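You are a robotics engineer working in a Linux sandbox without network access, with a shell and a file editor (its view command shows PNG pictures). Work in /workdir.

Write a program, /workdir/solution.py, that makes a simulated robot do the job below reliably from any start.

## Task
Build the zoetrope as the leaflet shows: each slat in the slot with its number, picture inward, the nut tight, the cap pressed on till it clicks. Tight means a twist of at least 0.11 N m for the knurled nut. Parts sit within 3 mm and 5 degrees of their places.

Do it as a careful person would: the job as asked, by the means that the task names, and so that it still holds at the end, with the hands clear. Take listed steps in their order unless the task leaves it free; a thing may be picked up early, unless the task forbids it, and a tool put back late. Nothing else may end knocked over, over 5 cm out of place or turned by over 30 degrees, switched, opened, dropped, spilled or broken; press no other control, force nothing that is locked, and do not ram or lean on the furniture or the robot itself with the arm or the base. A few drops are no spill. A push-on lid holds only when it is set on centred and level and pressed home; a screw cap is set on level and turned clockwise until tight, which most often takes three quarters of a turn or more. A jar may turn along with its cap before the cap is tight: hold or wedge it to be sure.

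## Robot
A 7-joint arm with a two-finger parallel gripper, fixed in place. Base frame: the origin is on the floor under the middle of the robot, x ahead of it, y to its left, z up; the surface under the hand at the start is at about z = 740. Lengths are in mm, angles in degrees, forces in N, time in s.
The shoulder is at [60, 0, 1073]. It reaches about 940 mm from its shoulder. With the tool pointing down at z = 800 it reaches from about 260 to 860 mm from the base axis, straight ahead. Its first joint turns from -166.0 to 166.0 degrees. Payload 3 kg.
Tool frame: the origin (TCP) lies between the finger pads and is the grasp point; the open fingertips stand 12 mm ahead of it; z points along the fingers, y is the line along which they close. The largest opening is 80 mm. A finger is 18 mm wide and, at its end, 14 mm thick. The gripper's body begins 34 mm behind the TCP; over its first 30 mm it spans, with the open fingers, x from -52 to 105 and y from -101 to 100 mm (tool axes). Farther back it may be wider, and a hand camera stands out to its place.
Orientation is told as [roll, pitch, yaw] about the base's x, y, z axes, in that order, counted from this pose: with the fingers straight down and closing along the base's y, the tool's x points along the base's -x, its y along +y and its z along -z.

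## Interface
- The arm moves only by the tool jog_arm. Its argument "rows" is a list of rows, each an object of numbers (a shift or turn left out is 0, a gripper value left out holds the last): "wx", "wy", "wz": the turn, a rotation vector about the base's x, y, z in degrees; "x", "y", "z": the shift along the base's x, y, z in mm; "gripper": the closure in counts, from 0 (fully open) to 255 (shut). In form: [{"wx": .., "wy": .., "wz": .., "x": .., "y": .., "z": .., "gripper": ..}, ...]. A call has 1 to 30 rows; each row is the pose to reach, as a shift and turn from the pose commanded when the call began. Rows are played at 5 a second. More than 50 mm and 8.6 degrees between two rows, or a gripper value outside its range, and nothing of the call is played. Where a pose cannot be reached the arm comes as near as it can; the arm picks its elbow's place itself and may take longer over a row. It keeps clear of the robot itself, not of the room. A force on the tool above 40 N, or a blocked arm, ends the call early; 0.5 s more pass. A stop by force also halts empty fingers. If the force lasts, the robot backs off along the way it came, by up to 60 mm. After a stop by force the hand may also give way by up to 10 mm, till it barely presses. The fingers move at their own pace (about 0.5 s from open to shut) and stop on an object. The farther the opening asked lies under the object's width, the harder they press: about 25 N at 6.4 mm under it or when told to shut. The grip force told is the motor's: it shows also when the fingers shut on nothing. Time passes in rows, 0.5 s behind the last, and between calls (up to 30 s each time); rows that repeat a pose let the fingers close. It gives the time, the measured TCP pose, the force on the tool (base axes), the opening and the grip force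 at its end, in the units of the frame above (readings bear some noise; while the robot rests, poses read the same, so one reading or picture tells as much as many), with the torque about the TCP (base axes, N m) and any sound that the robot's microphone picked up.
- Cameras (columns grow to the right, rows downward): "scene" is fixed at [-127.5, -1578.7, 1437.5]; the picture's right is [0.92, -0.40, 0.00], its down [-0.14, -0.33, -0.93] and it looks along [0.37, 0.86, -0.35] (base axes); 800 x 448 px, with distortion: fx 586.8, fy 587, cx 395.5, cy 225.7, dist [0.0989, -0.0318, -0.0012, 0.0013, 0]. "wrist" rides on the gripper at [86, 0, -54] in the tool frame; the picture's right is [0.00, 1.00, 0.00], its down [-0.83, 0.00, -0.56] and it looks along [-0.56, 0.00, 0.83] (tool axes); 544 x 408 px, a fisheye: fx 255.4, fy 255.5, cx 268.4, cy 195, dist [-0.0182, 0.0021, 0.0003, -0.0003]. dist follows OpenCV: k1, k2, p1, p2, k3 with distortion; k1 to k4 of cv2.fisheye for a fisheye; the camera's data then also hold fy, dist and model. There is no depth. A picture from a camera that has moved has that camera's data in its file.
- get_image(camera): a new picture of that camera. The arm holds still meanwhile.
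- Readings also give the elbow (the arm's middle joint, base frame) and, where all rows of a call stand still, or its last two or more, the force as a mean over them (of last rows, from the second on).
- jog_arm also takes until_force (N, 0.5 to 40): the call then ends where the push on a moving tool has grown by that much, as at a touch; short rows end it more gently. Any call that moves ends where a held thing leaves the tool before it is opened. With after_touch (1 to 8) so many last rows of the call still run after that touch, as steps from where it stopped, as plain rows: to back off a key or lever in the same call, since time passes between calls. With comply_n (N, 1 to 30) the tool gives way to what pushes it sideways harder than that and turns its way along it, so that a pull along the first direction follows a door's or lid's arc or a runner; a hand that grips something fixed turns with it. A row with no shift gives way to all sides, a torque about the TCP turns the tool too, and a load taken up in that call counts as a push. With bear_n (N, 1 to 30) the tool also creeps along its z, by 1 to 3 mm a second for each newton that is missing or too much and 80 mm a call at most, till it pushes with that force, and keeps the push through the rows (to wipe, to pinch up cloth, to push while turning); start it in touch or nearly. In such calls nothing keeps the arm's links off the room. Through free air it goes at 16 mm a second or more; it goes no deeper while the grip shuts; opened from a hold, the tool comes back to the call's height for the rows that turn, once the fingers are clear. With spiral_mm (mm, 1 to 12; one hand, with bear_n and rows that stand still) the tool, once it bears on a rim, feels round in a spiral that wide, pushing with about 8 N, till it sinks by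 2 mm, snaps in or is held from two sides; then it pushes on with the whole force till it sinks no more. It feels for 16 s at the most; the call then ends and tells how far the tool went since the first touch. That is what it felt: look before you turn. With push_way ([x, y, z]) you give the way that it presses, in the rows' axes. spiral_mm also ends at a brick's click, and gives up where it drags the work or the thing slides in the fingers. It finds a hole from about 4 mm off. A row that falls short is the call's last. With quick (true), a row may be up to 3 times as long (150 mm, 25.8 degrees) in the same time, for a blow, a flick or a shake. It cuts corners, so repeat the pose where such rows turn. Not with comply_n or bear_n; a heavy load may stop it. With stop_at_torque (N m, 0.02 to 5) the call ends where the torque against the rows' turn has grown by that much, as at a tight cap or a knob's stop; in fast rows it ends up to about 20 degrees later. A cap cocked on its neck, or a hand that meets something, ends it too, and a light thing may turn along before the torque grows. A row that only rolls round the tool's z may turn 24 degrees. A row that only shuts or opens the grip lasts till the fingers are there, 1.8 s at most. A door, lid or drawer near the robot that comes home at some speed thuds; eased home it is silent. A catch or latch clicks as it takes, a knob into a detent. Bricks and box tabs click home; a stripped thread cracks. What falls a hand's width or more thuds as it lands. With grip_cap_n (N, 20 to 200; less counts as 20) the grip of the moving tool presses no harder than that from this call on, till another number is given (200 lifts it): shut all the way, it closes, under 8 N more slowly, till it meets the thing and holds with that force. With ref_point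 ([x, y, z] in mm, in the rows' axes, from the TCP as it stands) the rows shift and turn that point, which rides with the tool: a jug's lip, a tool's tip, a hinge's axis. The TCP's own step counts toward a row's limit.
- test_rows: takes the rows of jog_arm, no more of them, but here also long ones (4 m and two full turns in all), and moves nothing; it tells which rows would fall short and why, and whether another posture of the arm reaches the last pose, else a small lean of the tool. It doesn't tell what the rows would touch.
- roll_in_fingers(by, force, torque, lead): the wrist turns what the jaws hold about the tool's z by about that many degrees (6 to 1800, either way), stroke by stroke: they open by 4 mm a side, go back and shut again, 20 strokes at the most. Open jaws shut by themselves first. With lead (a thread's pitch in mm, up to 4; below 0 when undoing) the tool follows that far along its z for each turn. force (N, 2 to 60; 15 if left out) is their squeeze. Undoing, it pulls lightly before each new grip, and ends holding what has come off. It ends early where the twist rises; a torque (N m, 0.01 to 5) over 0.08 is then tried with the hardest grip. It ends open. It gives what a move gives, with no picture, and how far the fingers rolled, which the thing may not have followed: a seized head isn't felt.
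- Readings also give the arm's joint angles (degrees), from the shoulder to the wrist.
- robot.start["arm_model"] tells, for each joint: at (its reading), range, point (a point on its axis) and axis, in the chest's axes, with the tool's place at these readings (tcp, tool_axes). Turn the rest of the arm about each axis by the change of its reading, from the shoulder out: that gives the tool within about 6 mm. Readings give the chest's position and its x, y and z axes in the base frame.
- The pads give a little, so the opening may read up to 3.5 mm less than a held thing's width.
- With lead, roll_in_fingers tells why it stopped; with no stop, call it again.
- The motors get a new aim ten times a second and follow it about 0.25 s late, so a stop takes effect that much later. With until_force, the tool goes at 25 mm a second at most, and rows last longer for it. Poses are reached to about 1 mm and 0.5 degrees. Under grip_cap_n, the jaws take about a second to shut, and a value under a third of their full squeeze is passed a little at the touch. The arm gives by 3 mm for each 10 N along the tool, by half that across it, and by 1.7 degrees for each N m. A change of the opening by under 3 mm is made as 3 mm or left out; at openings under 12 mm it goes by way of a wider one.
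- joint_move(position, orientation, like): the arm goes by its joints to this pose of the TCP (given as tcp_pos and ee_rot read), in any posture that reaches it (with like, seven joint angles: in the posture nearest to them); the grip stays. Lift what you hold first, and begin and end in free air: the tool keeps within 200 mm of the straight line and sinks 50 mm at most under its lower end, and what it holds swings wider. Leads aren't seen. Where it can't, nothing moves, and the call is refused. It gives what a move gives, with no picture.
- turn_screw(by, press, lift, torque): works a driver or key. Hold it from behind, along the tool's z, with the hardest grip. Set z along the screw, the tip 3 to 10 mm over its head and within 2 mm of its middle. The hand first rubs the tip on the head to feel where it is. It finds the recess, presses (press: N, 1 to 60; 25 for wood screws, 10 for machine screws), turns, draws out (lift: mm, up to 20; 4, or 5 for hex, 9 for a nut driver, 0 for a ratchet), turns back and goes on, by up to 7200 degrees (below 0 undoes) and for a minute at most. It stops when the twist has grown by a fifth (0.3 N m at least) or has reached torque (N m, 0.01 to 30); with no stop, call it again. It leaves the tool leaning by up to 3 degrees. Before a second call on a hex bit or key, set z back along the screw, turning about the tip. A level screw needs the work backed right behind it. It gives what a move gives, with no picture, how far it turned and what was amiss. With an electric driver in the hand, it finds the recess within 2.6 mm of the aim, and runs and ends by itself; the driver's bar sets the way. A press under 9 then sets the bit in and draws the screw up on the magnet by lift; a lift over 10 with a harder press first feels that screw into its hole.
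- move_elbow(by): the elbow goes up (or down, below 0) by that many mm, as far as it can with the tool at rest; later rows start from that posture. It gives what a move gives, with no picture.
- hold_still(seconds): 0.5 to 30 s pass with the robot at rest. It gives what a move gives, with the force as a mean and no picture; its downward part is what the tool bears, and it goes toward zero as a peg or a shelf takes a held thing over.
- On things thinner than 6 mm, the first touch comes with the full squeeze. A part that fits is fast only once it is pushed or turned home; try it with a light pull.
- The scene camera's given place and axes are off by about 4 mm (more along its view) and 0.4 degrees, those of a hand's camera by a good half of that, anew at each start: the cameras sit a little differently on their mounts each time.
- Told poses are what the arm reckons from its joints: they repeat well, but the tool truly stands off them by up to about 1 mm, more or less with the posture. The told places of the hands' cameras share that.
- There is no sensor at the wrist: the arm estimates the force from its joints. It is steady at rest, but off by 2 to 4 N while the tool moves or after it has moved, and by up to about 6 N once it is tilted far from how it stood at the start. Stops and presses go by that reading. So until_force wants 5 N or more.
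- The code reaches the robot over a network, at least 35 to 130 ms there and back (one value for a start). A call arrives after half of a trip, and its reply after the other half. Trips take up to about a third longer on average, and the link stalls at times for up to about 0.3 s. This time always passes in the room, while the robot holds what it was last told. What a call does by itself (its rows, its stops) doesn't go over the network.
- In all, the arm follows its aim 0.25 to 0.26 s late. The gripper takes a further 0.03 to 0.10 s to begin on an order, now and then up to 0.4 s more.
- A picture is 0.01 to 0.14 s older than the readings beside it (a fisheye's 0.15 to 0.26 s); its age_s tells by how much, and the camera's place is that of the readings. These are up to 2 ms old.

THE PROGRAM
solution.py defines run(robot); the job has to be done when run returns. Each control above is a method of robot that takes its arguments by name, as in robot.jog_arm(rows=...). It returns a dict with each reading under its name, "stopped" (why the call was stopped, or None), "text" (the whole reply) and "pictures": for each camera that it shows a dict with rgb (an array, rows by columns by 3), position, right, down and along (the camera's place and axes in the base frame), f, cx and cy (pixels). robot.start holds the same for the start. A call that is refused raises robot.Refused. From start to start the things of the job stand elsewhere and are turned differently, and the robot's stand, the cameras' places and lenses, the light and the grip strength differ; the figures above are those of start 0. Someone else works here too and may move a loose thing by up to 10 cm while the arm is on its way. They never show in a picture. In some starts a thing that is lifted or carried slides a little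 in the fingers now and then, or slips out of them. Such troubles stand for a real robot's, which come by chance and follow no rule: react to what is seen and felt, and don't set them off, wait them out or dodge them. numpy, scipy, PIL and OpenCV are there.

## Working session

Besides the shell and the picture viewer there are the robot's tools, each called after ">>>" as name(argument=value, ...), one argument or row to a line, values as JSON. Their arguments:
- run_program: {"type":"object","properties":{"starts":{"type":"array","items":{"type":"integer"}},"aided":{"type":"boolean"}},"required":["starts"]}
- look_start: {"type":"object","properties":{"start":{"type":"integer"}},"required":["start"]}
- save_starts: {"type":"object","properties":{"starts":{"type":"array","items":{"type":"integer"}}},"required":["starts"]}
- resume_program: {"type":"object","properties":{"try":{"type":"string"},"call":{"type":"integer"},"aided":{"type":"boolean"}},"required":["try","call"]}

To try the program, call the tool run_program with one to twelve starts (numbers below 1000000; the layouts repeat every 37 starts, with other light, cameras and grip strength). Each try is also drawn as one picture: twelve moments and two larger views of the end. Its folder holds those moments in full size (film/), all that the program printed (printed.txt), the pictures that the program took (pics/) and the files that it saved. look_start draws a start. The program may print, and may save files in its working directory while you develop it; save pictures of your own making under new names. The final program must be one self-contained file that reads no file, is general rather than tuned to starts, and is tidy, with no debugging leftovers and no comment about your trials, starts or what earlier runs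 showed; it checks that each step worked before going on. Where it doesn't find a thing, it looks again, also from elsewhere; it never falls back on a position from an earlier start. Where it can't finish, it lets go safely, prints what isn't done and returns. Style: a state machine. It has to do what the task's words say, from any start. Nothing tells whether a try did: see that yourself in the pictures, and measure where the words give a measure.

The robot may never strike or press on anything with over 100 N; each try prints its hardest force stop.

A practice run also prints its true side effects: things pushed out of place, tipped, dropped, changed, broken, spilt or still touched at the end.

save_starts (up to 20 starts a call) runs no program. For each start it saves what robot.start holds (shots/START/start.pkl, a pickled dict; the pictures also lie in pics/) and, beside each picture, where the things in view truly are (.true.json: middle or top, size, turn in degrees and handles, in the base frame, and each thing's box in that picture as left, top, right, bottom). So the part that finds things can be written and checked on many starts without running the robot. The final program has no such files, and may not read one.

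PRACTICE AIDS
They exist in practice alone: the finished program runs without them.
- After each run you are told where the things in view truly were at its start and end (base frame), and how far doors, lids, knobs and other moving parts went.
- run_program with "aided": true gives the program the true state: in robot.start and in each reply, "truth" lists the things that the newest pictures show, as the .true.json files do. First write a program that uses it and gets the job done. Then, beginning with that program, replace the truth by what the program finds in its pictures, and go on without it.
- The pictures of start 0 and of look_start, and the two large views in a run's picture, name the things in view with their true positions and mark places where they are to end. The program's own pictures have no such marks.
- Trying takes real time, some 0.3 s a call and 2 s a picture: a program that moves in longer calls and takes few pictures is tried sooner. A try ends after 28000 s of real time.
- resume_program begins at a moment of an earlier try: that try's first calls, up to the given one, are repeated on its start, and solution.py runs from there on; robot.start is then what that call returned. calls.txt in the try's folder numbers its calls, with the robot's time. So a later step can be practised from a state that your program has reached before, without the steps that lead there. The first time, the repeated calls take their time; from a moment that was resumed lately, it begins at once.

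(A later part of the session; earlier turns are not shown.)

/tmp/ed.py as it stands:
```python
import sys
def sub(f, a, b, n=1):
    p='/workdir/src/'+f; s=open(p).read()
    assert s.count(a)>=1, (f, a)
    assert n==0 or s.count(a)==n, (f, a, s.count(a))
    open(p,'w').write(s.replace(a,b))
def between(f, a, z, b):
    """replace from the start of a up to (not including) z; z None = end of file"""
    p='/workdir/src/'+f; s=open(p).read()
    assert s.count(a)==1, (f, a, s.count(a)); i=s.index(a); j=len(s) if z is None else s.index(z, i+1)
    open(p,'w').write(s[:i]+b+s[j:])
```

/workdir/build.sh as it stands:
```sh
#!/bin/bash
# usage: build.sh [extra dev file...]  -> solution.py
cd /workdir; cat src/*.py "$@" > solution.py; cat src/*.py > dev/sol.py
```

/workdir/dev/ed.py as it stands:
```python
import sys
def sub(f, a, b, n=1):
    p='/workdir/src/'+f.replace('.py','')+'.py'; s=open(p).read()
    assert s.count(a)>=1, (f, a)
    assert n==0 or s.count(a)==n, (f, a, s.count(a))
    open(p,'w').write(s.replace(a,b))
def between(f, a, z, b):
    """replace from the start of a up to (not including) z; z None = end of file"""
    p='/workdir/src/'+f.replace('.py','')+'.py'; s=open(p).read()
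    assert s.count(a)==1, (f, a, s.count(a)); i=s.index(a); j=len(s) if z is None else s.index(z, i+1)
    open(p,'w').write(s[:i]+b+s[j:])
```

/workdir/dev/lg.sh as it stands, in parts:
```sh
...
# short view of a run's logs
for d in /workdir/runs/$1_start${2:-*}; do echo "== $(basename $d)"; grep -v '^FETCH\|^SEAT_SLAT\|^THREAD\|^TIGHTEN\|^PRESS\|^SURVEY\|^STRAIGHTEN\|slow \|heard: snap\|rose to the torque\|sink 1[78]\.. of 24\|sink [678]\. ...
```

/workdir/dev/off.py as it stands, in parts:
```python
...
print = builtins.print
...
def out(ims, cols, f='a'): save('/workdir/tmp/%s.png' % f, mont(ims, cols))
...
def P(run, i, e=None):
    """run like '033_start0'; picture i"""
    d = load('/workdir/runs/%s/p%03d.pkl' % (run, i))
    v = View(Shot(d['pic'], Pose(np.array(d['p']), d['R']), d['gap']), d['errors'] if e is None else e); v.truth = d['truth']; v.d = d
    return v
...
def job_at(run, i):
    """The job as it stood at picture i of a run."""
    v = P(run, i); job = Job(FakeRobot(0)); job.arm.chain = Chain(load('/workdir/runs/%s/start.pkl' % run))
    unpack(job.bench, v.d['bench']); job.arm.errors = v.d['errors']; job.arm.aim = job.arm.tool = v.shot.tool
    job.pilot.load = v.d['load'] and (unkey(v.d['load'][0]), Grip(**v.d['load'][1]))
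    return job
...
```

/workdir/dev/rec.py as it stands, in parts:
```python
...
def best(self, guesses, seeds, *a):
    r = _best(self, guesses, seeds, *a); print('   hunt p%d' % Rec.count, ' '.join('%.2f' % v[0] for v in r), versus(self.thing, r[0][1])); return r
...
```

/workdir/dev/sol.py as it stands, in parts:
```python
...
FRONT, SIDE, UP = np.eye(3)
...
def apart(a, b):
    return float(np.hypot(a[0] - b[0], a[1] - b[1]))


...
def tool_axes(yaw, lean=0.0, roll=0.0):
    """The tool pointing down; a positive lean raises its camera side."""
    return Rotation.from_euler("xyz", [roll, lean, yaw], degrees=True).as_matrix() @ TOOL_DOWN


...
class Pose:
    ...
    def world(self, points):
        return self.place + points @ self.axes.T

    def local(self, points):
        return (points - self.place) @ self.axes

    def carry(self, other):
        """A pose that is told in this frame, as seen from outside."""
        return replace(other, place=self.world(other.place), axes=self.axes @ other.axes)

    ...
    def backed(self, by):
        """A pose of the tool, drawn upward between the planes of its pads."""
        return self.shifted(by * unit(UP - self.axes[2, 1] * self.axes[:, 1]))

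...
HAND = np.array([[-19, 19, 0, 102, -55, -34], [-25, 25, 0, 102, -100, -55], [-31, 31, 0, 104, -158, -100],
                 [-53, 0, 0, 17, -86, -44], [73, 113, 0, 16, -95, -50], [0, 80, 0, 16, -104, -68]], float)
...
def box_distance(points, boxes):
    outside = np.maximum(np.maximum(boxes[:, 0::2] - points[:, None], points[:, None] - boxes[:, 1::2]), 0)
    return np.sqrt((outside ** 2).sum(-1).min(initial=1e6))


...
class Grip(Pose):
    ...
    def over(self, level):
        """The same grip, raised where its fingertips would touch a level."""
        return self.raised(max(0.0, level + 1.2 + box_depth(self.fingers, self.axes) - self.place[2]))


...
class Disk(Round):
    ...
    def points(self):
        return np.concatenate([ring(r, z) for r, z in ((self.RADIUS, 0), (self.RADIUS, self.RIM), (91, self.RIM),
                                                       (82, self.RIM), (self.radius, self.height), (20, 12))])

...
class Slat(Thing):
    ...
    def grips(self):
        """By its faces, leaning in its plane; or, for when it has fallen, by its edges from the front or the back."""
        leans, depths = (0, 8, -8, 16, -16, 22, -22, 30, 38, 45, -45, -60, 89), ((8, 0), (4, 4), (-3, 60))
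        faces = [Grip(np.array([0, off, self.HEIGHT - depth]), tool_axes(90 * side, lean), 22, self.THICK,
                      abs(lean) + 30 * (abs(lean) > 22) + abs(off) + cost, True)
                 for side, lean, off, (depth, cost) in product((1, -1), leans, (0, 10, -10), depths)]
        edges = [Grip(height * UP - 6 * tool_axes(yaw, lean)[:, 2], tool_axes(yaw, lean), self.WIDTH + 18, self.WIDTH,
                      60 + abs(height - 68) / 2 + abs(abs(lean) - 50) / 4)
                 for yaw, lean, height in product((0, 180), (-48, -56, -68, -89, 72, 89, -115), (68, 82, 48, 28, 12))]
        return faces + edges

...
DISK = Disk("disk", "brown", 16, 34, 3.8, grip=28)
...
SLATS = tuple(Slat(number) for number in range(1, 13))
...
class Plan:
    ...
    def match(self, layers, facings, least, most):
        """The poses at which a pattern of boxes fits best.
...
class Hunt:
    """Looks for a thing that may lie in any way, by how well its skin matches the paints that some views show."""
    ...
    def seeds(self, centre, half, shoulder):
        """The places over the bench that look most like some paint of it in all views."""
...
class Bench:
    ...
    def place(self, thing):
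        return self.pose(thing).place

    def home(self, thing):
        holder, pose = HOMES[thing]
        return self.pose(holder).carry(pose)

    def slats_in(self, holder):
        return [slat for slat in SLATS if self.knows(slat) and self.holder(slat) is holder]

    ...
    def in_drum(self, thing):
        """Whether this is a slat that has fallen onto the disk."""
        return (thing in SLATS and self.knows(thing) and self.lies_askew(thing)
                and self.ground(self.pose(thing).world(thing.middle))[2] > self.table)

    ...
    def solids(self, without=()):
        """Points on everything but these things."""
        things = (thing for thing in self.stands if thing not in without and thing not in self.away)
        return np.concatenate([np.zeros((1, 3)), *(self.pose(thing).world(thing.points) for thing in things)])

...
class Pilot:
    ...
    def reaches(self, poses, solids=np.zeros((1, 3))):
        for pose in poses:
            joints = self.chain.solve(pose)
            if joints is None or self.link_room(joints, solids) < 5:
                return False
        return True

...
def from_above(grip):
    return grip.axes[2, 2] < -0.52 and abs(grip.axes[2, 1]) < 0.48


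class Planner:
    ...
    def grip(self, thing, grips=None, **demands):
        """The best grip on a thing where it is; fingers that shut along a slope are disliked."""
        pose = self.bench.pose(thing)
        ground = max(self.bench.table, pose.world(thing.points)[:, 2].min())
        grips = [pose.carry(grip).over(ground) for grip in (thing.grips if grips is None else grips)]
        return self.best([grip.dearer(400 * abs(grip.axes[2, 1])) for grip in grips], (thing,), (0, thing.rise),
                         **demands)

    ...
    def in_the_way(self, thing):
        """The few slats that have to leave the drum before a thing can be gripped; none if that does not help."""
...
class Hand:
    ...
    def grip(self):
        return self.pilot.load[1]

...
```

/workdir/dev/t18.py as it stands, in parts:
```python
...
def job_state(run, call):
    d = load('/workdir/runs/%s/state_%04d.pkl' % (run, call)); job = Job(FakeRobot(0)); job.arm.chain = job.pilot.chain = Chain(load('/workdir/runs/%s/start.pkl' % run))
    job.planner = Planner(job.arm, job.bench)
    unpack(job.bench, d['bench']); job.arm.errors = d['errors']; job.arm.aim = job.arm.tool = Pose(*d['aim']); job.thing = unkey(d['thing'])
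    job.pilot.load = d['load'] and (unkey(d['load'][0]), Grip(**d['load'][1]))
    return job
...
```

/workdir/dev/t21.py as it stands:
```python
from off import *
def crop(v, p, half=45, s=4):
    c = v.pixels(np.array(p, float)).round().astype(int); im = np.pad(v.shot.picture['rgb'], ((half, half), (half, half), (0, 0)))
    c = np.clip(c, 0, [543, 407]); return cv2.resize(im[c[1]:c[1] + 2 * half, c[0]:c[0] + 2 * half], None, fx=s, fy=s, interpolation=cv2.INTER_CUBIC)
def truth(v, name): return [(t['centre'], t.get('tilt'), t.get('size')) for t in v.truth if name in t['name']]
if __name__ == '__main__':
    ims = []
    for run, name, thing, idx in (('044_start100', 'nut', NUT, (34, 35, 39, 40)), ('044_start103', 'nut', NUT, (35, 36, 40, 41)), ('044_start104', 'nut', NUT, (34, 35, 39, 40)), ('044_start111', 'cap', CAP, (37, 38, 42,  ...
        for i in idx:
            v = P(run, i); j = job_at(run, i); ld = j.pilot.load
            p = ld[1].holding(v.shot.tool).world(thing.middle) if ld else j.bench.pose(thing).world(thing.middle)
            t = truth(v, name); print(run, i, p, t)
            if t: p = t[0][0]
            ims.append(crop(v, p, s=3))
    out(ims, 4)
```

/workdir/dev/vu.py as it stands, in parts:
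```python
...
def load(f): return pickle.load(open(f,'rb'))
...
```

```bash
cd /workdir; for d in runs/062_*; do echo "== $d"; grep 'TROUBLE\|FOUND\|MAKE_ROOM\|^DRAG\|END\|Stopped\|Traceback\|confirm\|   ! .*limit' $d/log.txt | sed 's/; the commanded pose is now the measured one//; s/array//g; s/  */ /g' | uniq | cut -c1-210 | head -42; done
```

```text
== runs/062_start185
 ! 242 jog_arm t=496 [464.1, 11.9, 899.3] 0.0 stopped in row 3: the force on the tool passed its limit at 40 N (the readings are from after the stop) ['heard: snap'] 2.4 
 TROUBLE a move ended early: stopped in row 3: the held thing left the tool
 confirm 0.68 [ 553. -214. 793.] tilt 1 true tilt 0 err [ 0. -0. -1.]
 FOUND slat 1 rack [ 553. -214. 794.] tilt 0 true tilt 0 err [ 0. 0. -0.]
 TROUBLE a move ended early: stopped in row 6: the held thing left the tool
 confirm 0.78 [565. 155. 793.] tilt 0 true tilt 0 err [ 0. 0. -1.]
 FOUND slat 5 rack [565. 155. 794.] tilt 0 true tilt 0 err [-0. 0. -0.]
 TROUBLE DROPPED slat 8 at r=61 -> [('r=39', [436.0, -16.0, 816.0], 91)]
 confirm 0.41 [457. -52. 804.] tilt 83 true tilt 91 err [ 21. -36. -12.]
 confirm 0.41 [407. -22. 797.] tilt 90 true tilt 91 err [-29. -6. -19.]
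 confirm 0.39 [411. -23. 788.] tilt 87 true tilt 91 err [-25. -7. -28.]
 confirm 0.40 [411. -33. 792.] tilt 90 true tilt 91 err [-25. -17. -24.]
 confirm 0.41 [442. -39. 809.] tilt 91 true tilt 91 err [ 6. -23. -7.]
 FOUND slat 8 None [407. -22. 797.] tilt 90 true tilt 91 err [-29. -6. -19.]
MAKE_ROOM slat 8 t=1223 p=131 c=708
DRAG slat 8 t=1223 p=131 c=708
 TROUBLE there is no way to take hold of the slat 8
 TROUBLE DROPPED slat 10 at r=39 -> [('r=39', [436.0, -16.0, 816.0], 90), ('r=64', [448.0, 75.0, 854.0], 36)]
 confirm 0.42 [467. -35. 793.] tilt 90 true tilt 90 err [ 31. -19. -23.]
 confirm 0.42 [434. 15. 770.] tilt 101 true tilt 90 err [ -2. 31. -46.]
 confirm 0.41 [438. 55. 812.] tilt 89 true tilt 36 err [-10. -20. -42.]
 confirm 0.39 [438. 57. 817.] tilt 98 true tilt 36 err [-10. -18. -37.]
 confirm 0.52 [436. -16. 815.] tilt 90 true tilt 90 err [ 0. -0. -1.]
 FOUND slat 10 None [436. -16. 815.] tilt 90 true tilt 90 err [ 0. -0. -1.]
MAKE_ROOM slat 10 t=1531 p=176 c=887
DRAG slat 10 t=1531 p=176 c=887
 TROUBLE there is no way to take hold of the slat 10
 TROUBLE the slat 10 is not where it was
 confirm 0.52 [436. -16. 815.] tilt 90 true tilt 90 err [-0. -0. -1.]
 FOUND slat 10 None [436. -16. 815.] tilt 90 true tilt 90 err [-0. -0. -1.]
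MAKE_ROOM slat 10 t=1657 p=191 c=970
DRAG slat 10 t=1657 p=191 c=970
 TROUBLE there is no way to take hold of the slat 10
Stopped, as there is no way to take hold of the slat 10. Not done: slat 10, slat 8, hoop
END calls 972 done 16
== runs/062_start193
 ! 247 jog_arm t=494 [376.5, 420.5, 898.7] 0.0 stopped in row 3: the force on the tool passed its limit at 43 N (the readings are from after the stop) ['heard: snap'] 6.8 
 TROUBLE DROPPED slat 5 at r=27 -> [('r=48', [346.0, 380.0, 823.0], 95)]
 confirm 0.68 [346. 380. 822.] tilt 95 true tilt 95 err [-0. -0. -1.]
 FOUND slat 5 None [346. 380. 822.] tilt 95 true tilt 95 err [-0. -0. -1.]
MAKE_ROOM slat 5 t=707 p=64 c=412
DRAG slat 5 t=707 p=64 c=412
 TROUBLE the slat 5 is not where it was
 confirm 0.79 [317. 320. 759.] tilt 90 true tilt 90 err [-0. -1. -2.]
 FOUND slat 5 None [317. 320. 760.] tilt 90 true tilt 90 err [-0. -1. -1.]
MAKE_ROOM slat 5 t=789 p=73 c=452
DRAG slat 5 t=789 p=73 c=452
 TROUBLE the slat 5 is not where it was
 confirm 0.77 [326. 312. 759.] tilt 90 true tilt 90 err [-1. -0. -1.]
 FOUND slat 5 None [326. 312. 760.] tilt 90 true tilt 90 err [-1. -0. -0.]
MAKE_ROOM slat 5 t=881 p=82 c=489
DRAG slat 5 t=881 p=82 c=489
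 TROUBLE the slat 5 is not where it was
 confirm 0.57 [347. 326. 740.] tilt 89 true tilt 90 err [-0. 0. -2.]
 FOUND slat 5 None [347. 326. 742.] tilt 90 true tilt 90 err [-0. 0. -0.]
MAKE_ROOM slat 5 t=963 p=91 c=526
DRAG slat 5 t=963 p=91 c=526
 TROUBLE there is no way to take hold of the slat 5
 TROUBLE DROPPED slat 7 at r=67 -> [('r=97', [347.0, 326.0, 742.0], 90), ('r=178', [249.0, 293.0, 742.0], 90)]
 confirm 0.95 [249. 292. 741.] tilt 90 true tilt 90 err [ 0. -1. -1.]
 FOUND slat 7 None [249. 292. 742.] tilt 90 true tilt 90 err [ 0. -1. -0.]
MAKE_ROOM slat 7 t=1082 p=105 c=605
DRAG slat 7 t=1082 p=105 c=605
 TROUBLE the slat 7 is not where it was
 confirm 0.94 [246. 282. 741.] tilt 90 true tilt 90 err [ 0. -1. -1.]
 FOUND slat 7 None [246. 282. 742.] tilt 90 true tilt 90 err [ 0. -1. -0.]
 TROUBLE the slat 7 is not where it was
 confirm 0.95 [176. 338. 741.] tilt 90 true tilt 90 err [-0. -1. -1.]
 FOUND slat 7 None [176. 338. 742.] tilt 90 true tilt 90 err [-0. -1. -0.]
 TROUBLE the slat 7 is not where it was
 confirm 0.93 [156. 358. 742.] tilt 90 true tilt 90 err [-0. -1. -0.]
 FOUND slat 7 None [156. 358. 742.] tilt 90 true tilt 90 err [-0. -1. -0.]
 TROUBLE the slat 7 is not where it was
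 confirm 0.95 [156. 378. 741.] tilt 90 true tilt 90 err [-0. -1. -1.]
 FOUND slat 7 None [156. 378. 742.] tilt 90 true tilt 90 err [-0. -1. -0.]
 TROUBLE a move ended early: stopped in row 4: the held thing left the tool
 confirm 0.92 [154. 384. 742.] tilt 90 true tilt 90 err [-0. -1. -0.]
 FOUND slat 7 None [154. 384. 742.] tilt 90 true tilt 90 err [-0. -1. -0.]
== runs/062_start194
 TROUBLE a move ended early: stopped in row 3: the held thing left the tool
 confirm 0.64 [578. 475. 793.] tilt 1 true tilt 0 err [-76. 71. -1.]
 FOUND slat 12 rack [578. 475. 794.] tilt 0 true tilt 0 err [-76. 71. -0.]
 TROUBLE DROPPED slat 2 at r=73 -> [('r=39', [396.0, 415.0, 816.0], 90)]
 confirm 0.69 [396. 415. 816.] tilt 90 true tilt 90 err [-0. -0. -0.]
 FOUND slat 2 None [396. 415. 816.] tilt 90 true tilt 90 err [-0. -0. -0.]
MAKE_ROOM slat 2 t=723 p=68 c=394
DRAG slat 2 t=723 p=68 c=394
 TROUBLE there is no way to take hold of the slat 2
 TROUBLE DROPPED slat 6 at r=47 -> [('r=40', [396.0, 415.0, 816.0], 90), ('r=118', [553.0, 420.0, 754.0], 99)]
 confirm 0.24 [394. 403. 807.] tilt 116 true tilt 90 err [ -2. -12. -9.]
 confirm 0.62 [552. 420. 752.] tilt 100 true tilt 99 err [-1. 0. -2.]
 FOUND slat 6 None [552. 420. 752.] tilt 100 true tilt 99 err [-1. 0. -2.]
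MAKE_ROOM slat 6 t=942 p=93 c=543
DRAG slat 6 t=942 p=93 c=543
 TROUBLE there is no way to take hold of the slat 6
 TROUBLE DROPPED slat 10 at r=68 -> [('r=40', [396.0, 415.0, 816.0], 90), ('r=118', [553.0, 420.0, 754.0], 99), ('r=82', [446.0, 503.0, 861.0], 11)]
 confirm 0.26 [406. 485. 812.] tilt 88 true tilt 4 err [ 13. -18. -50.]
 confirm 0.23 [391. 415. 774.] tilt 101 true tilt 90 err [ -5. 0. -42.]
 confirm 0.26 [375. 403. 810.] tilt 100 true tilt 90 err [-21. -12. -6.]
 confirm 0.27 [391. 364. 809.] tilt 95 true tilt 90 err [ -5. -51. -7.]
 TROUBLE the slat 10 is not to be found
 TROUBLE the slat 2 is not where it was
 confirm 0.47 [395. 415. 816.] tilt 91 true tilt 90 err [-1. -0. -0.]
 confirm 0.46 [395. 415. 816.] tilt 91 true tilt 90 err [-1. -0. -0.]
 confirm 0.25 [387. 438. 825.] tilt 92 true tilt 90 err [-9. 23. 9.]
 confirm 0.46 [395. 415. 815.] tilt 91 true tilt 90 err [-1. 0. -1.]
 FOUND slat 2 None [395. 415. 816.] tilt 91 true tilt 90 err [-1. -0. -0.]
MAKE_ROOM slat 2 t=1652 p=194 c=966
DRAG slat 2 t=1652 p=194 c=966
 TROUBLE there is no way to take hold of the slat 2
Stopped, as there is no way to take hold of the slat 2. Not done: slat 2, slat 6, slat 10, hoop
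END calls 968 done 15
== runs/062_start196
 TROUBLE DROPPED slat 4 at r=77 -> [('r=54', [449.0, 312.0, 823.0], 90)]
 confirm 0.52 [450. 314. 822.] tilt 90 true tilt 90 err [ 1. 2. -1.]
 FOUND slat 4 None [450. 314. 822.] tilt 90 true tilt 90 err [ 1. 2. -1.]
MAKE_ROOM slat 4 t=777 p=65 c=421
 TROUBLE the slat 4 is not where it was
 confirm 0.64 [450. 311. 823.] tilt 90 true tilt 90 err [ 1. -1. 0.]
 FOUND slat 4 None [450. 311. 823.] tilt 90 true tilt 90 err [ 1. -1. 0.]
MAKE_ROOM slat 4 t=866 p=77 c=474
DRAG slat 4 t=866 p=77 c=474
 TROUBLE the slat 4 is not where it was
 confirm 0.44 [425. 354. 742.] tilt 90 true tilt 90 err [ 0. -1. -0.]
 confirm 0.44 [425. 354. 742.] tilt 89 true tilt 90 err [ 0. -1. -0.]
 confirm 0.29 [436. 226. 812.] tilt 94 true tilt 1 err [-49. 50. -50.]
 confirm 0.66 [527. 198. 860.] tilt 6 true tilt 4 err [-0. 0. -2.]
 FOUND slat 4 None [527. 198. 860.] tilt 6 true tilt 4 err [-0. 0. -2.]
 TROUBLE the slat 1 is not where it was
 confirm 0.26 [517. 157. 811.] tilt 91 true tilt 4 err [ 4. 18. -51.]
 confirm 0.32 [517. 186. 813.] tilt 99 true tilt 4 err [ 4. 47. -49.]
 confirm 0.93 [425. 355. 741.] tilt 90 true tilt 90 err [ 0. -0. -1.]
 FOUND slat 1 None [425. 355. 742.] tilt 90 true tilt 90 err [ 0. -0. -0.]
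 TROUBLE the slat 1 is not where it was
 confirm 0.95 [383. 399. 741.] tilt 90 true tilt 90 err [ 1. -0. -1.]
 FOUND slat 1 None [383. 399. 742.] tilt 90 true tilt 90 err [ 1. -0. -0.]
 TROUBLE the slat 4 is not where it was
 confirm 0.61 [643. 289. 792.] tilt 1 true tilt 0 err [ 1. 0. -2.]
 FOUND slat 4 rack [643. 289. 793.] tilt 0 true tilt 0 err [ 1. 0. -1.]
 TROUBLE DROPPED slat 9 at r=83 -> [('r=51', [467.0, 183.0, 834.0], 90)]
 confirm 0.35 [445. 188. 793.] tilt 96 true tilt 90 err [-22. 5. -41.]
 confirm 0.30 [510. 266. 799.] tilt 89 true tilt 5 err [ 27. -39. -63.]
 confirm 0.28 [455. 170. 792.] tilt 93 true tilt 90 err [-12. -13. -42.]
 confirm 0.34 [456. 192. 809.] tilt 106 true tilt 90 err [-11. 9. -25.]
 TROUBLE the slat 9 is not to be found
 TROUBLE DROPPED slat 12 at r=39 -> [('r=51', [468.0, 183.0, 834.0], 90), ('r=53', [553.0, 222.0, 823.0], 84)]
 confirm 0.37 [514. 180. 799.] tilt 86 true tilt 90 err [ 46. -3. -35.]
 confirm 0.36 [484. 178. 790.] tilt 81 true tilt 90 err [ 16. -5. -44.]
 confirm 0.39 [500. 176. 813.] tilt 92 true tilt 90 err [ 32. -7. -21.]
 confirm 0.35 [511. 214. 756.] tilt 93 true tilt 84 err [-42. -8. -67.]
 confirm 0.33 [497. 169. 812.] tilt 100 true tilt 90 err [ 29. -14. -22.]
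 confirm 0.29 [539. 255. 821.] tilt 96 true tilt 84 err [-14. 33. -2.]
 FOUND slat 12 None [500. 176. 813.] tilt 92 true tilt 90 err [ 32. -7. -21.]
MAKE_ROOM slat 12 t=2493 p=297 c=1451
DRAG slat 12 t=2493 p=297 c=1451
== runs/062_start197
 TROUBLE DROPPED slat 2 at r=60 -> [('r=147', [240.0, 265.0, 742.0], 90)]
 confirm 0.73 [240. 266. 741.] tilt 90 true tilt 90 err [ 0. 1. -1.]
 FOUND slat 2 None [240. 266. 742.] tilt 90 true tilt 90 err [ 0. 1. -0.]
MAKE_ROOM slat 2 t=610 p=55 c=326
DRAG slat 2 t=610 p=55 c=326
 TROUBLE the slat 2 is not where it was
 confirm 0.73 [231. 275. 741.] tilt 90 true tilt 90 err [ 0. 0. -1.]
 FOUND slat 2 None [231. 275. 742.] tilt 90 true tilt 90 err [ 0. 0. -0.]
MAKE_ROOM slat 2 t=684 p=64 c=364
DRAG slat 2 t=684 p=64 c=364
 ! 368 jog_arm t=704 [233.3, 275.4, 760.5] 0.0 stopped in row 14: the force on the tool passed its limit at 40 N (the readings are from after the stop) [] 0.9 
 TROUBLE the slat 2 is not where it was
 confirm 0.77 [226. 280. 741.] tilt 89 true tilt 90 err [-0. 0. -1.]
 FOUND slat 2 None [226. 280. 742.] tilt 90 true tilt 90 err [-0. 0. -0.]
MAKE_ROOM slat 2 t=759 p=73 c=402
DRAG slat 2 t=759 p=73 c=402
 TROUBLE the slat 2 is not where it was
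 confirm 0.77 [218. 288. 741.] tilt 90 true tilt 90 err [ 0. 1. -1.]
 FOUND slat 2 None [218. 288. 742.] tilt 90 true tilt 90 err [ 0. 1. -0.]
MAKE_ROOM slat 2 t=837 p=82 c=439
DRAG slat 2 t=837 p=82 c=439
 TROUBLE the slat 2 is not where it was
 confirm 0.78 [210. 292. 741.] tilt 89 true tilt 90 err [ 0. 1. -1.]
 FOUND slat 2 None [210. 292. 742.] tilt 90 true tilt 90 err [ 0. 1. -0.]
 TROUBLE DROPPED slat 8 at r=49 -> [('r=41', [379.0, 363.0, 816.0], 90)]
 confirm 0.69 [379. 363. 816.] tilt 90 true tilt 90 err [ 0. 0. -0.]
 FOUND slat 8 None [379. 363. 816.] tilt 90 true tilt 90 err [ 0. 0. -0.]
MAKE_ROOM slat 8 t=1264 p=125 c=720
DRAG slat 8 t=1264 p=125 c=720
 TROUBLE there is no way to take hold of the slat 8
 TROUBLE DROPPED slat 10 at r=65 -> [('r=41', [379.0, 363.0, 816.0], 90), ('r=41', [337.0, 338.0, 820.0], 95)]
 confirm 0.26 [345. 289. 772.] tilt 77 true tilt 95 err [ 8. -49. -48.]
 confirm 0.26 [311. 319. 800.] tilt 97 true tilt 95 err [-26. -19. -20.]
 confirm 0.32 [320. 362. 817.] tilt 80 true tilt 95 err [-17. 24. -3.]
 confirm 0.31 [324. 292. 809.] tilt 94 true tilt 95 err [-13. -46. -11.]
 confirm 0.28 [311. 312. 797.] tilt 93 true tilt 95 err [-26. -26. -23.]
 confirm 0.30 [355. 267. 813.] tilt 87 true tilt 2 err [ 9. 30. -49.]
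 confirm 0.26 [349. 303. 752.] tilt 104 true tilt 95 err [ 12. -35. -68.]
 TROUBLE the slat 10 is not to be found
 TROUBLE the disk is not where it was
 TROUBLE the disk is not to be found
Stopped, as the disk is not to be found. Not done: slat 12, slat 8, slat 10, hoop
== runs/062_start198
 TROUBLE DROPPED slat 3 at r=66 -> [('r=120', [574.0, 322.0, 742.0], 90)]
 confirm 0.58 [574. 322. 741.] tilt 91 true tilt 90 err [ 0. -0. -1.]
 FOUND slat 3 None [574. 322. 742.] tilt 90 true tilt 90 err [ 0. -0. -0.]
MAKE_ROOM slat 3 t=637 p=58 c=352
DRAG slat 3 t=637 p=58 c=352
 TROUBLE there is no way to take hold of the slat 3
 TROUBLE DROPPED slat 9 at r=38 -> [('r=120', [574.0, 322.0, 742.0], 90), ('r=46', [409.0, 300.0, 822.0], 85)]
 confirm 0.59 [409. 301. 821.] tilt 86 true tilt 85 err [-0. 1. -1.]
 FOUND slat 9 None [409. 301. 821.] tilt 86 true tilt 85 err [-0. 1. -1.]
MAKE_ROOM slat 9 t=891 p=84 c=539
DRAG slat 9 t=891 p=84 c=539
 TROUBLE there is no way to take hold of the slat 9
 TROUBLE DROPPED slat 12 at r=49 -> [('r=120', [574.0, 322.0, 742.0], 90), ('r=52', [404.0, 298.0, 823.0], 85), ('r=54', [494.0, 270.0, 823.0], 84)]
 confirm 0.29 [437. 254. 822.] tilt 96 true tilt 85 err [ 33. -44. -1.]
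 confirm 0.30 [422. 253. 807.] tilt 87 true tilt 85 err [ 18. -45. -16.]
 confirm 0.50 [494. 270. 821.] tilt 83 true tilt 84 err [ 0. 0. -2.]
 confirm 0.28 [477. 265. 824.] tilt 94 true tilt 84 err [-17. -5. 1.]
 confirm 0.30 [503. 270. 801.] tilt 88 true tilt 84 err [ 9. -0. -22.]
 confirm 0.48 [495. 270. 821.] tilt 84 true tilt 84 err [ 1. 0. -2.]
 FOUND slat 12 None [494. 270. 821.] tilt 83 true tilt 84 err [ 0. 0. -2.]
MAKE_ROOM slat 12 t=1287 p=144 c=786
DRAG slat 12 t=1287 p=144 c=786
 TROUBLE there is no way to take hold of the slat 12
Stopped, as there is no way to take hold of the slat 12. Not done: slat 9, slat 12, slat 3, hoop
END calls 788 done 15
```

```bash
cd /workdir; sed -n 1,200p runs/062_start196/log.txt | grep -v '^SEAT_SLAT\|^FETCH\|hunt\|slow' | sed 's/; the commanded pose is now the measured one//; s/array//g; s/  */ /g' | cut -c1-150 | head -40; cd dev; cat > t50.py <<'EOF'
from t21 import *
run='062_start196'
last=None
for i in range(0,297):
    d=load('/workdir/runs/%s/p%03d.pkl'%(run,i))
    f=[t['centre'] for t in d['truth'] if 'foot' in t['name']]
    if f and f[0]!=last: print(i,d['call'],f[0]); last=f[0]
EOF
timeout 300 python3 t50.py
```

```text
SURVEY None t=0 p=0 c=0
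THREAD column t=136 p=24 c=94
THREAD bearing t=172 p=27 c=117
THREAD disk t=207 p=30 c=139
THREAD collar t=243 p=33 c=162
THREAD nut t=277 p=36 c=185
 sink 18.7 of 24.0 [459.4 258.8 876.3] [-1.9, -1.2, 2.3]
TIGHTEN nut t=290 p=37 c=192
 ! 197 roll_in_fingers t=443 [459.2, 258.9, 865.5] 42.8 the twist at the wrist rose to the torque asked for [] 0.9 
 twist True [-0.11, 0.03, 0.05, 0.18, 0.44] grip 22.4
THREAD cap t=474 p=39 c=222
 sink 1.2 of 12.0 [459.1 258.8 876.3] [-1.6, -1.0, 1.3]
 sink -0.1 of 12.0 [463.4 257.6 876.3] [0.4, -0.7, 1.3]
 sink 0.4 of 12.0 [460.4 258.4 876.3] [-0.5, -0.3, 0.1]
 sink 0.9 of 12.0 [457.8 259.1 876.3] [-2.0, -0.2, 2.9]
 sink 7.6 of 12.0 [459.4 260. 876.3] [-0.3, -0.9, 2.0]
PRESS cap t=509 p=40 c=243
 ! 256 jog_arm t=523 [459.9, 259.7, 898.8] 0.0 ['heard: snap'] 18.2 
 ! 385 jog_arm t=717 [537.2, 260.6, 1013.4] 16.9 ['heard: thud'] -0.1 
 HAND slat 4 p 55 off [ 48.6 67.5 111.8] tilt 0 gap 0.0
 TROUBLE DROPPED slat 4 at r=77 -> [('r=54', [449.0, 312.0, 823.0], 90)]
RECOVER slat 4 t=722 p=56 c=389
 TROUBLE DROPPED slat 4 at r=77 -> [('r=54', [449.0, 312.0, 823.0], 90)]
SEARCH slat 4 t=726 p=56 c=391
 confirm 0.52 [450. 314. 822.] tilt 90 true tilt 90 err [ 1. 2. -1.]
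 FOUND slat 4 None [450. 314. 822.] tilt 90 true tilt 90 err [ 1. 2. -1.]
MAKE_ROOM slat 4 t=777 p=65 c=421
 TROUBLE the slat 4 is not where it was
SEARCH slat 4 t=818 p=68 c=444
 confirm 0.64 [450. 311. 823.] tilt 90 true tilt 90 err [ 1. -1. 0.]
 FOUND slat 4 None [450. 311. 823.] tilt 90 true tilt 90 err [ 1. -1. 0.]
MAKE_ROOM slat 4 t=866 p=77 c=474
DRAG slat 4 t=866 p=77 c=474
 TROUBLE the slat 4 is not where it was
SEARCH slat 4 t=902 p=77 c=484
 confirm 0.44 [425. 354. 742.] tilt 90 true tilt 90 err [ 0. -1. -0.]
 confirm 0.44 [425. 354. 742.] tilt 89 true tilt 90 err [ 0. -1. -0.]
 confirm 0.29 [436. 226. 812.] tilt 94 true tilt 1 err [-49. 50. -50.]
 confirm 0.66 [527. 198. 860.] tilt 6 true tilt 4 err [-0. 0. -2.]
 FOUND slat 4 None [527. 198. 860.] tilt 6 true tilt 4 err [-0. 0. -2.]
0 5 [459.0, 259.0, 809.0]
119 633 [499.0, 222.0, 809.0]
```

```bash
cd /workdir/dev; cat > t51.py <<'EOF'
from t21 import *
ims=[]
for run,idx,p in (('062_start194',(60,61,63,65),(396,415,816)),('062_start198',(76,77,79,81),(409,300,822)),('062_start185',(98,99,100,101),(436,-16,816))):
    for i in idx:
        v=P(run,i); ims.append(crop(v,p,half=110,s=1.5))
out(ims,4)
EOF
timeout 300 python3 t51.py; grep -n 'SEARCH slat 8\|SEARCH slat 9' ../runs/062_start185/log.txt ../runs/062_start198/log.txt
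```

```text
../runs/062_start185/log.txt:68:SEARCH slat 8 t=944 p=84 c=557
../runs/062_start198/log.txt:62:SEARCH slat 9 t=844 p=75 c=509
```

View /workdir/tmp/a.png

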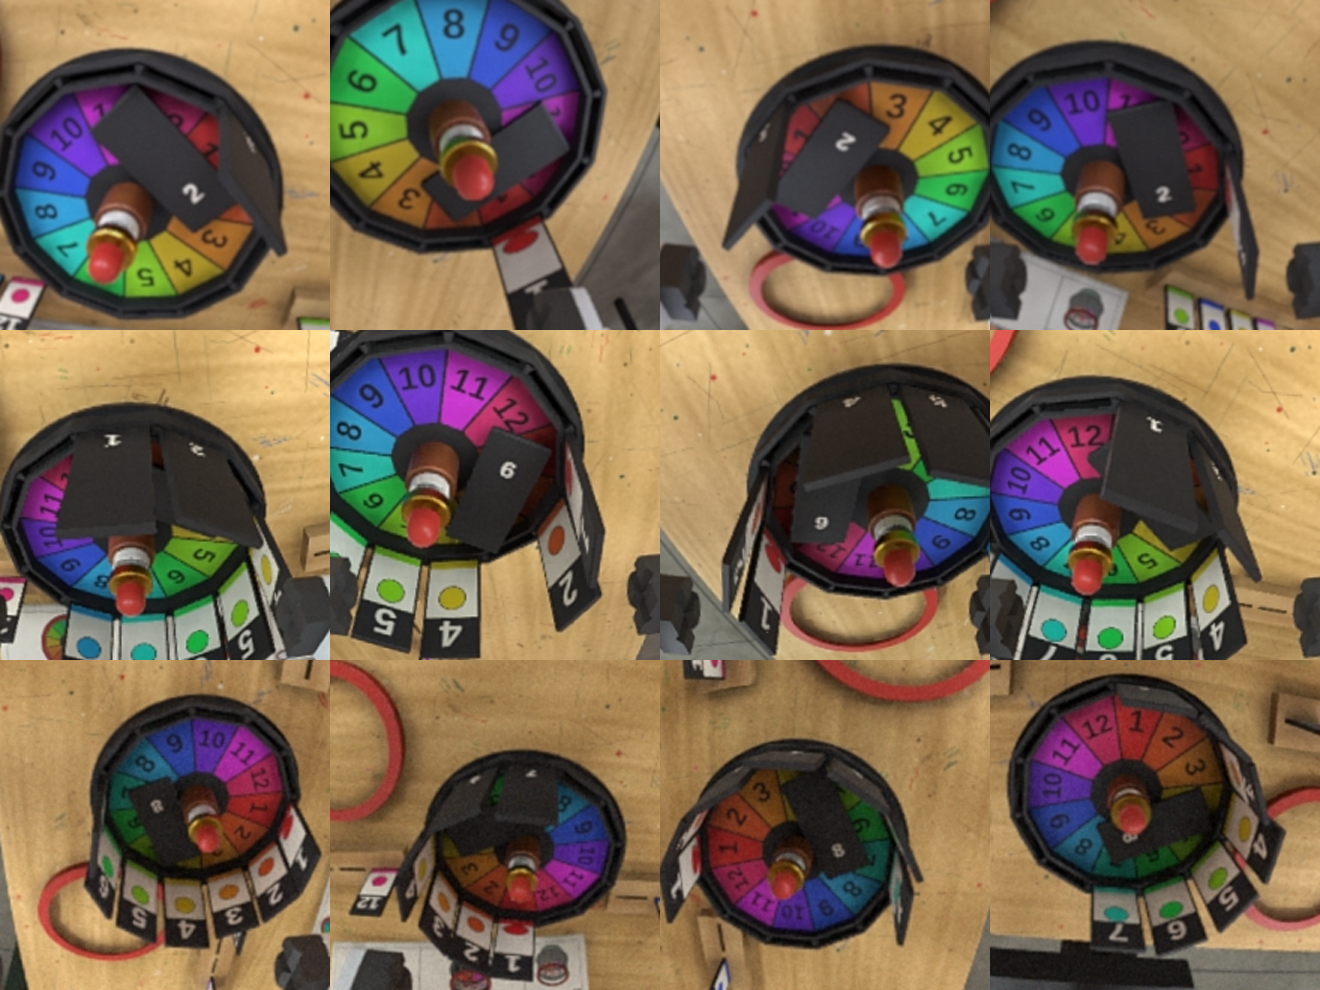

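```bash
cd /workdir; grep -n 'p=11[0-9] \|p=10[0-9] \|p=12[0-3] ' -A3 runs/062_start196/log.txt | grep -v 'hunt\|slow' | sed 's/; the commanded pose is now the measured one//; s/array//g; s/  */ /g' | cut -c1-170 | head -50; sed -n 612,636p runs/062_start196/calls.txt | tr '\n' ';'; cd dev; cat > t50.py <<'EOF'
from t21 import *
run='062_start196'
ims=[]
for i in range(116,122):
    v=P(run,i); print(i, v.d['call'], v.shot.tool.place, round(180-v.shot.tool.tilt), v.shot.gap, v.d['load'] and v.d['load'][0]); ims.append(v.shot.picture['rgb'][::1,::1])
out([cv2.resize(i,None,fx=.7,fy=.7) for i in ims],3)
EOF
timeout 300 python3 t50.py
```

```text
82:FETCH slat 4 t=1148 p=119 c=620
83- grip slat 4 tilt 6 cost 56 w 5 True
84:SEAT_SLAT slat 4 t=1167 p=119 c=628
85- HAND slat 4 p 119 off [-1.5 -0.2 8.4] tilt 3 gap 4.4
86- HAND slat 4 p 120 off [-1.5 0.9 9.2] tilt 3 gap 4.4
87- sink -8.4 of 10.0 [643.7 289.5 758.3] [-2.9, -0.4, 1.6]
612 1139.5 s joint_move;613 1140.6 s hold_still;614 1140.7 s get_image;615 1143.3 s joint_move;616 1144.4 s hold_still;617 1144.5 s get_image;618 1146.8 s joint_move;619 1147.9 s hold_still;620 1148.0 s get_image;621 1153.5 s jog_arm;622 1157.6 s joint_move;623 1158.6 s jog_arm;624 1159.4 s jog_arm;625 1163.2 s jog_arm;626 1164.2 s jog_arm;627 1165.8 s jog_arm;628 1167.0 s jog_arm;629 1168.4 s jog_arm;630 1171.0 s joint_move;631 1171.8 s jog_arm;632 1172.9 s hold_still;633 1173.0 s get_image;634 1173.8 s joint_move;635 1175.6 s jog_arm;636 1176.7 s hold_still;116 614 [ 484.6  142.4 1010.1] 0 80.0 None
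117 617 [ 564.5  139.7 1010.6] 0 80.0 None
118 620 [ 594.5  214.1 1010.2] 0 80.0 None
119 633 [ 637.3  297.2 1013.3] 0 4.4 9
120 637 [637.1 296.9 862.1] 0 4.4 9
121 652 [459.9 258.4 999.3] 0 79.6 None
```

```bash
cd /workdir; python3 - <<'EOF'
import sys; sys.path.insert(0,'/workdir/dev')
from ed import *
sub('15_kit', "(68, 82, 48, 28, 12))]", "(68, 82, 90, 48, 28, 6))]")
sub('15_kit', "(self.radius, self.height), (20, 12))])", "(self.radius, self.height), (self.radius, 12))])")
EOF
./build.sh dev/rec.py; cd dev; cat > t52.py <<'EOF'
from t18 import *
for run,call in (('062_start193',412),('062_start196',421),('062_start196',474),('062_start198',539),('062_start198',786),('062_start194',394),('062_start197',720)):
    job=job_state(run,call); b=job.bench; th=job.thing; t0=time.time()
    pose=b.pose(th); mid=pose.world(th.middle)
    way=job.planner.in_the_way(th)
    b.away.update(way); g=job.planner.grip(th)
    print(run,call,th.name,'r %.0f'%apart(mid,b.place(DISK)),'axes z',pose.axes[2],'seated',len(b.slats_in(DISK))+len(way),[s.number for s in way], g and (round(g.cost),round(180-g.tilt),pose.local(g.place).round()), '%.0fs'%(time.time()-t0))
EOF
timeout 550 python3 t52.py
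```

```text
062_start193 412 slat 5 r 48 axes z [-0.99 -0.09 -0.1 ] seated 4 [] None 1s
062_start196 421 slat 3 r 88 axes z [0. 0. 1.] seated 3 [] (1, 0, array([ 0.,  0., 88.])) 0s
062_start196 474 slat 4 r 54 axes z [-0.89 -0.45  0.01] seated 2 [1, 2] (336, 27, array([-19.,  -7.,   6.])) 1s
062_start198 539 slat 10 r 370 axes z [0. 0. 1.] seated 7 [] (1, 0, array([ 0.,  0., 88.])) 0s
062_start198 786 slat 12 r 54 axes z [0.99 0.11 0.12] seated 9 [10, 8, 6] (179, 9, array([ 6., -0., 90.])) 4s
062_start194 394 slat 3 r 262 axes z [0. 0. 1.] seated 1 [] (1, 0, array([ 0.,  0., 88.])) 0s
062_start197 720 slat 9 r 257 axes z [0. 0. 1.] seated 7 [] (1, 0, array([ 0.,  0., 88.])) 0s
```

```bash
cd /workdir/dev; cat > t52.py <<'EOF'
from t18 import *
for run,call in (('062_start193',412),('062_start196',421),('062_start196',474),('062_start198',539),('062_start198',786),('062_start194',394),('062_start197',720)):
  for th in SLATS:
    job=job_state(run,call); b=job.bench; t0=time.time()
    if not b.in_drum(th): continue
    pose=b.pose(th); mid=pose.world(th.middle)
    way=job.planner.in_the_way(th)
    b.away.update(way); g=job.planner.grip(th)
    print(run,call,th.name,'r %.0f'%apart(mid,b.place(DISK)),'axes z',pose.axes[2],'seated',len(b.slats_in(DISK))+len(way),[s.number for s in way], g and (round(g.cost),round(180-g.tilt),pose.local(g.place).round()), '%.0fs'%(time.time()-t0))
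    if not g:
        b.away.update(b.slats_in(DISK)); pl=job.planner.pilot
        ground=pose.world(th.points)[:,2].min(); solids=b.solids((th,)); rows=[]
        for g0 in th.grips:
            g=pose.carry(g0).over(ground)
            if not from_above(g) or g0.true: continue
            loc=g.local(solids); loc[:,1]=abs(loc[:,1])
            rows.append((round(min(box_distance(loc,HAND),3*box_distance(loc,g.fingers)),1),round(box_distance(loc,HAND),1),round(box_distance(loc,g.fingers),1),g0.place.round().tolist(),round(180-g.tilt),pl.reaches([g,g.backed(110)])))
        for r in sorted(rows,key=lambda r:(-r[0],-r[1]))[:5]: print('     ',r)
EOF
timeout 550 python3 t52.py
```

```text
062_start193 412 slat 5 r 48 axes z [-0.99 -0.09 -0.1 ] seated 4 [] None 1s
      (np.float64(3.5), np.float64(15.9), np.float64(1.2), [-6.0, 0.0, 84.0], 28, True)
      (np.float64(3.2), np.float64(9.5), np.float64(1.1), [-4.0, 0.0, 94.0], 48, True)
      (np.float64(2.7), np.float64(19.7), np.float64(0.9), [-5.0, 0.0, 3.0], 20, False)
      (np.float64(2.3), np.float64(7.1), np.float64(0.8), [-5.0, 0.0, 25.0], 20, False)
      (np.float64(2.1), np.float64(10.9), np.float64(0.7), [-5.0, 0.0, 85.0], 40, True)
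062_start196 421 slat 4 r 55 axes z [-0.97 -0.26  0.01] seated 3 [3] (190, 26, array([-18.,  -3.,  92.])) 1s
062_start196 474 slat 4 r 54 axes z [-0.89 -0.45  0.01] seated 2 [1, 2] (336, 27, array([-19.,  -7.,   6.])) 1s
062_start198 539 slat 9 r 46 axes z [-0.99  0.09  0.08] seated 7 [] None 0s
      (np.float64(3.5), np.float64(20.9), np.float64(1.2), [-6.0, 0.0, 92.0], 18, True)
      (np.float64(2.7), np.float64(22.4), np.float64(0.9), [-5.0, 0.0, 93.0], 30, True)
      (np.float64(2.7), np.float64(15.8), np.float64(0.9), [-6.0, 0.0, 92.0], 15, False)
      (np.float64(1.7), np.float64(20.4), np.float64(0.6), [-6.0, 0.0, 84.0], 18, True)
      (np.float64(1.5), np.float64(20.9), np.float64(0.5), [-5.0, 0.0, 3.0], 30, True)
062_start198 786 slat 9 r 47 axes z [-0.99  0.09  0.08] seated 9 [4, 5, 6, 7] (162, 30, array([-8.,  0., 94.])) 3s
062_start198 786 slat 12 r 54 axes z [0.99 0.11 0.12] seated 9 [10, 8, 6] (179, 9, array([ 6., -0., 90.])) 4s
062_start194 394 slat 2 r 40 axes z [-1.    0.01 -0.  ] seated 1 [] None 0s
      (np.float64(0.0), np.float64(23.7), np.float64(0.0), [-6.0, 0.0, 92.0], 22, True)
      (np.float64(0.0), np.float64(23.5), np.float64(0.0), [-5.0, 0.0, 93.0], 34, True)
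      (np.float64(0.0), np.float64(22.5), np.float64(0.0), [-6.0, 0.0, 84.0], 22, True)
      (np.float64(0.0), np.float64(19.0), np.float64(0.0), [-5.0, 0.0, 85.0], 34, True)
      (np.float64(0.0), np.float64(18.0), np.float64(0.0), [-4.0, 0.0, 94.0], 42, True)
062_start197 720 slat 8 r 41 axes z [-1.   -0.   -0.01] seated 7 [] None 0s
      (np.float64(0.0), np.float64(23.3), np.float64(0.0), [-6.0, 0.0, 92.0], 22, True)
      (np.float64(0.0), np.float64(21.6), np.float64(0.0), [-5.0, 0.0, 3.0], 25, False)
      (np.float64(0.0), np.float64(18.8), np.float64(0.0), [-5.0, 0.0, 93.0], 34, True)
      (np.float64(0.0), np.float64(16.0), np.float64(0.0), [-6.0, 0.0, 92.0], 18, True)
      (np.float64(0.0), np.float64(15.3), np.float64(0.0), [-6.0, 0.0, 84.0], 22, True)
```

```bash
cd /workdir; python3 - <<'EOF'
import sys; sys.path.insert(0,'/workdir/dev')
from ed import *
sub('15_kit', "height * UP - 6 * tool_axes(yaw, lean)[:, 2]", "height * UP - 9 * tool_axes(yaw, lean)[:, 2]")
EOF
./build.sh dev/rec.py; cd dev; timeout 200 python3 t52.py | grep -v '^    '; cat > t53.py <<'EOF'
from t18 import *
import re
cases=[]
for d in sorted(glob.glob('/workdir/runs/062_*')):
    L=open(d+'/log.txt').read().split('\n')
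    for i,l in enumerate(L):
        m=re.match(r'SEARCH slat (\d+) t=\d+ p=(\d+)',l)
        if m and 'DROPPED' in L[i-1]:
            cases.append((os.path.basename(d),int(m[1]),int(m[2]),eval(L[i-1].split('-> ')[1])))
def run_case(run,k,p,lost,n=4,show=3):
    job=job_at(run,p); b=job.bench; th=SLATS[k-1]; views=[P(run,i) for i in range(p,p+n)]
    centre=P(run,p-1).shot.tool.place
    h=Hunt(th,views,b); vs=h.best([b.home(th),b.pose(th)],h.seeds(centre,170,job.arm.chain.shoulder))
    s=''
    for t,pose in vs[:show]:
        mid=pose.world(th.middle); e=[np.linalg.norm(mid-x[1]) for x in lost]
        s+=' | %.2f r%.0f z%.0f e%.0f#%d'%(t,apart(mid,b.place(DISK)),mid[2],min(e),np.argmin(e))
    print(run[-3:],k,'p',p,len(b.slats_in(DISK)),[(x[0],x[1][2]) for x in lost],s,flush=True)
if __name__=='__main__':
    for c in cases:
        if c[3]: run_case(*c)
EOF
timeout 380 python3 t53.py
```

```text
062_start193 412 slat 5 r 48 axes z [-0.99 -0.09 -0.1 ] seated 4 [] (186, 8, array([-9.,  0.,  6.])) 1s
062_start196 421 slat 4 r 55 axes z [-0.97 -0.26  0.01] seated 3 [3] (190, 26, array([-18.,  -3.,  93.])) 1s
062_start196 474 slat 4 r 54 axes z [-0.89 -0.45  0.01] seated 2 [1, 2] (336, 27, array([-20.,  -6.,   6.])) 1s
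062_start198 539 slat 9 r 46 axes z [-0.99  0.09  0.08] seated 7 [4, 5, 6] (165, 38, array([-8.,  0., 96.])) 2s
062_start198 786 slat 9 r 47 axes z [-0.99  0.09  0.08] seated 9 [2, 4, 6, 7] (166, 6, array([-9., -0., 90.])) 2s
062_start198 786 slat 12 r 54 axes z [0.99 0.11 0.12] seated 9 [10, 8, 6] (164, 9, array([ 9., -0., 82.])) 3s
062_start194 394 slat 2 r 40 axes z [-1.    0.01 -0.  ] seated 1 [] None 0s
062_start197 720 slat 8 r 41 axes z [-1.   -0.   -0.01] seated 7 [] None 0s
185 8 p 84 7 [('r=39', 816.0)]  | 0.39 r67 z788 e47#0 | 0.38 r55 z812 e16#0 | 0.33 r52 z811 e32#0
185 10 p 136 8 [('r=39', 816.0), ('r=64', 854.0)]  | 0.42 r52 z813 e51#1 | 0.42 r61 z788 e57#0 | 0.38 r64 z800 e68#1
193 5 p 55 4 [('r=48', 823.0)]  | 0.68 r48 z822 e1#0 | 0.67 r48 z822 e1#0 | 0.67 r48 z822 e1#0
193 7 p 96 5 [('r=97', 742.0), ('r=178', 742.0)]  | 0.86 r178 z741 e1#1 | 0.86 r178 z741 e1#1 | 0.34 r73 z814 e98#0
193 10 p 170 8 [('r=96', 742.0), ('r=120', 742.0)]  | 0.68 r120 z741 e1#1 | 0.38 r70 z813 e103#1 | 0.36 r72 z815 e103#0
194 2 p 59 1 [('r=39', 816.0)]  | 0.67 r40 z815 e1#0 | 0.66 r40 z815 e1#0 | 0.66 r40 z815 e1#0
194 6 p 79 4 [('r=40', 816.0), ('r=118', 754.0)]  | 0.29 r124 z768 e16#1 | 0.24 r50 z802 e21#0 | 0.21 r55 z749 e91#0
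194 10 p 104 7 [('r=40', 816.0), ('r=118', 754.0), ('r=82', 861.0)]  | 0.27 r59 z784 e41#0 | 0.27 r34 z765 e52#0 | 0.24 r51 z804 e19#0
196 4 p 56 3 [('r=54', 823.0)]  | 0.49 r55 z818 e6#0 | 0.45 r57 z814 e10#0 | 0.25 r58 z821 e47#0
196 9 p 195 8 [('r=51', 834.0)]  | 0.36 r64 z801 e38#0 | 0.33 r64 z797 e42#0 | 0.32 r86 z765 e150#0
196 12 p 245 10 [('r=51', 834.0), ('r=53', 823.0)]  | 0.36 r54 z777 e58#0 | 0.33 r30 z807 e41#1 | 0.30 r56 z819 e6#1
197 2 p 46 1 [('r=147', 742.0)]  | 0.61 r147 z741 e2#0 | 0.28 r45 z807 e202#0 | 0.26 r46 z805 e202#0
197 8 p 116 7 [('r=41', 816.0)]  | 0.66 r41 z816 e0#0 | 0.64 r41 z816 e0#0 | 0.36 r43 z809 e81#0
197 10 p 130 8 [('r=41', 816.0), ('r=41', 820.0)]  | 0.33 r75 z762 e118#1 | 0.30 r58 z784 e68#1 | 0.29 r37 z802 e27#1
198 3 p 49 2 [('r=120', 742.0)]  | 0.54 r120 z741 e1#0 | 0.53 r120 z741 e1#0 | 0.28 r43 z806 e173#0
198 9 p 75 7 [('r=120', 742.0), ('r=46', 822.0)]  | 0.41 r48 z821 e2#1 | 0.27 r44 z806 e89#1 | 0.26 r63 z797 e31#1
198 12 p 92 9 [('r=120', 742.0), ('r=52', 823.0), ('r=54', 823.0)]  | 0.29 r65 z820 e39#2 | 0.29 r54 z820 e46#1 | 0.28 r43 z780 e61#2
```

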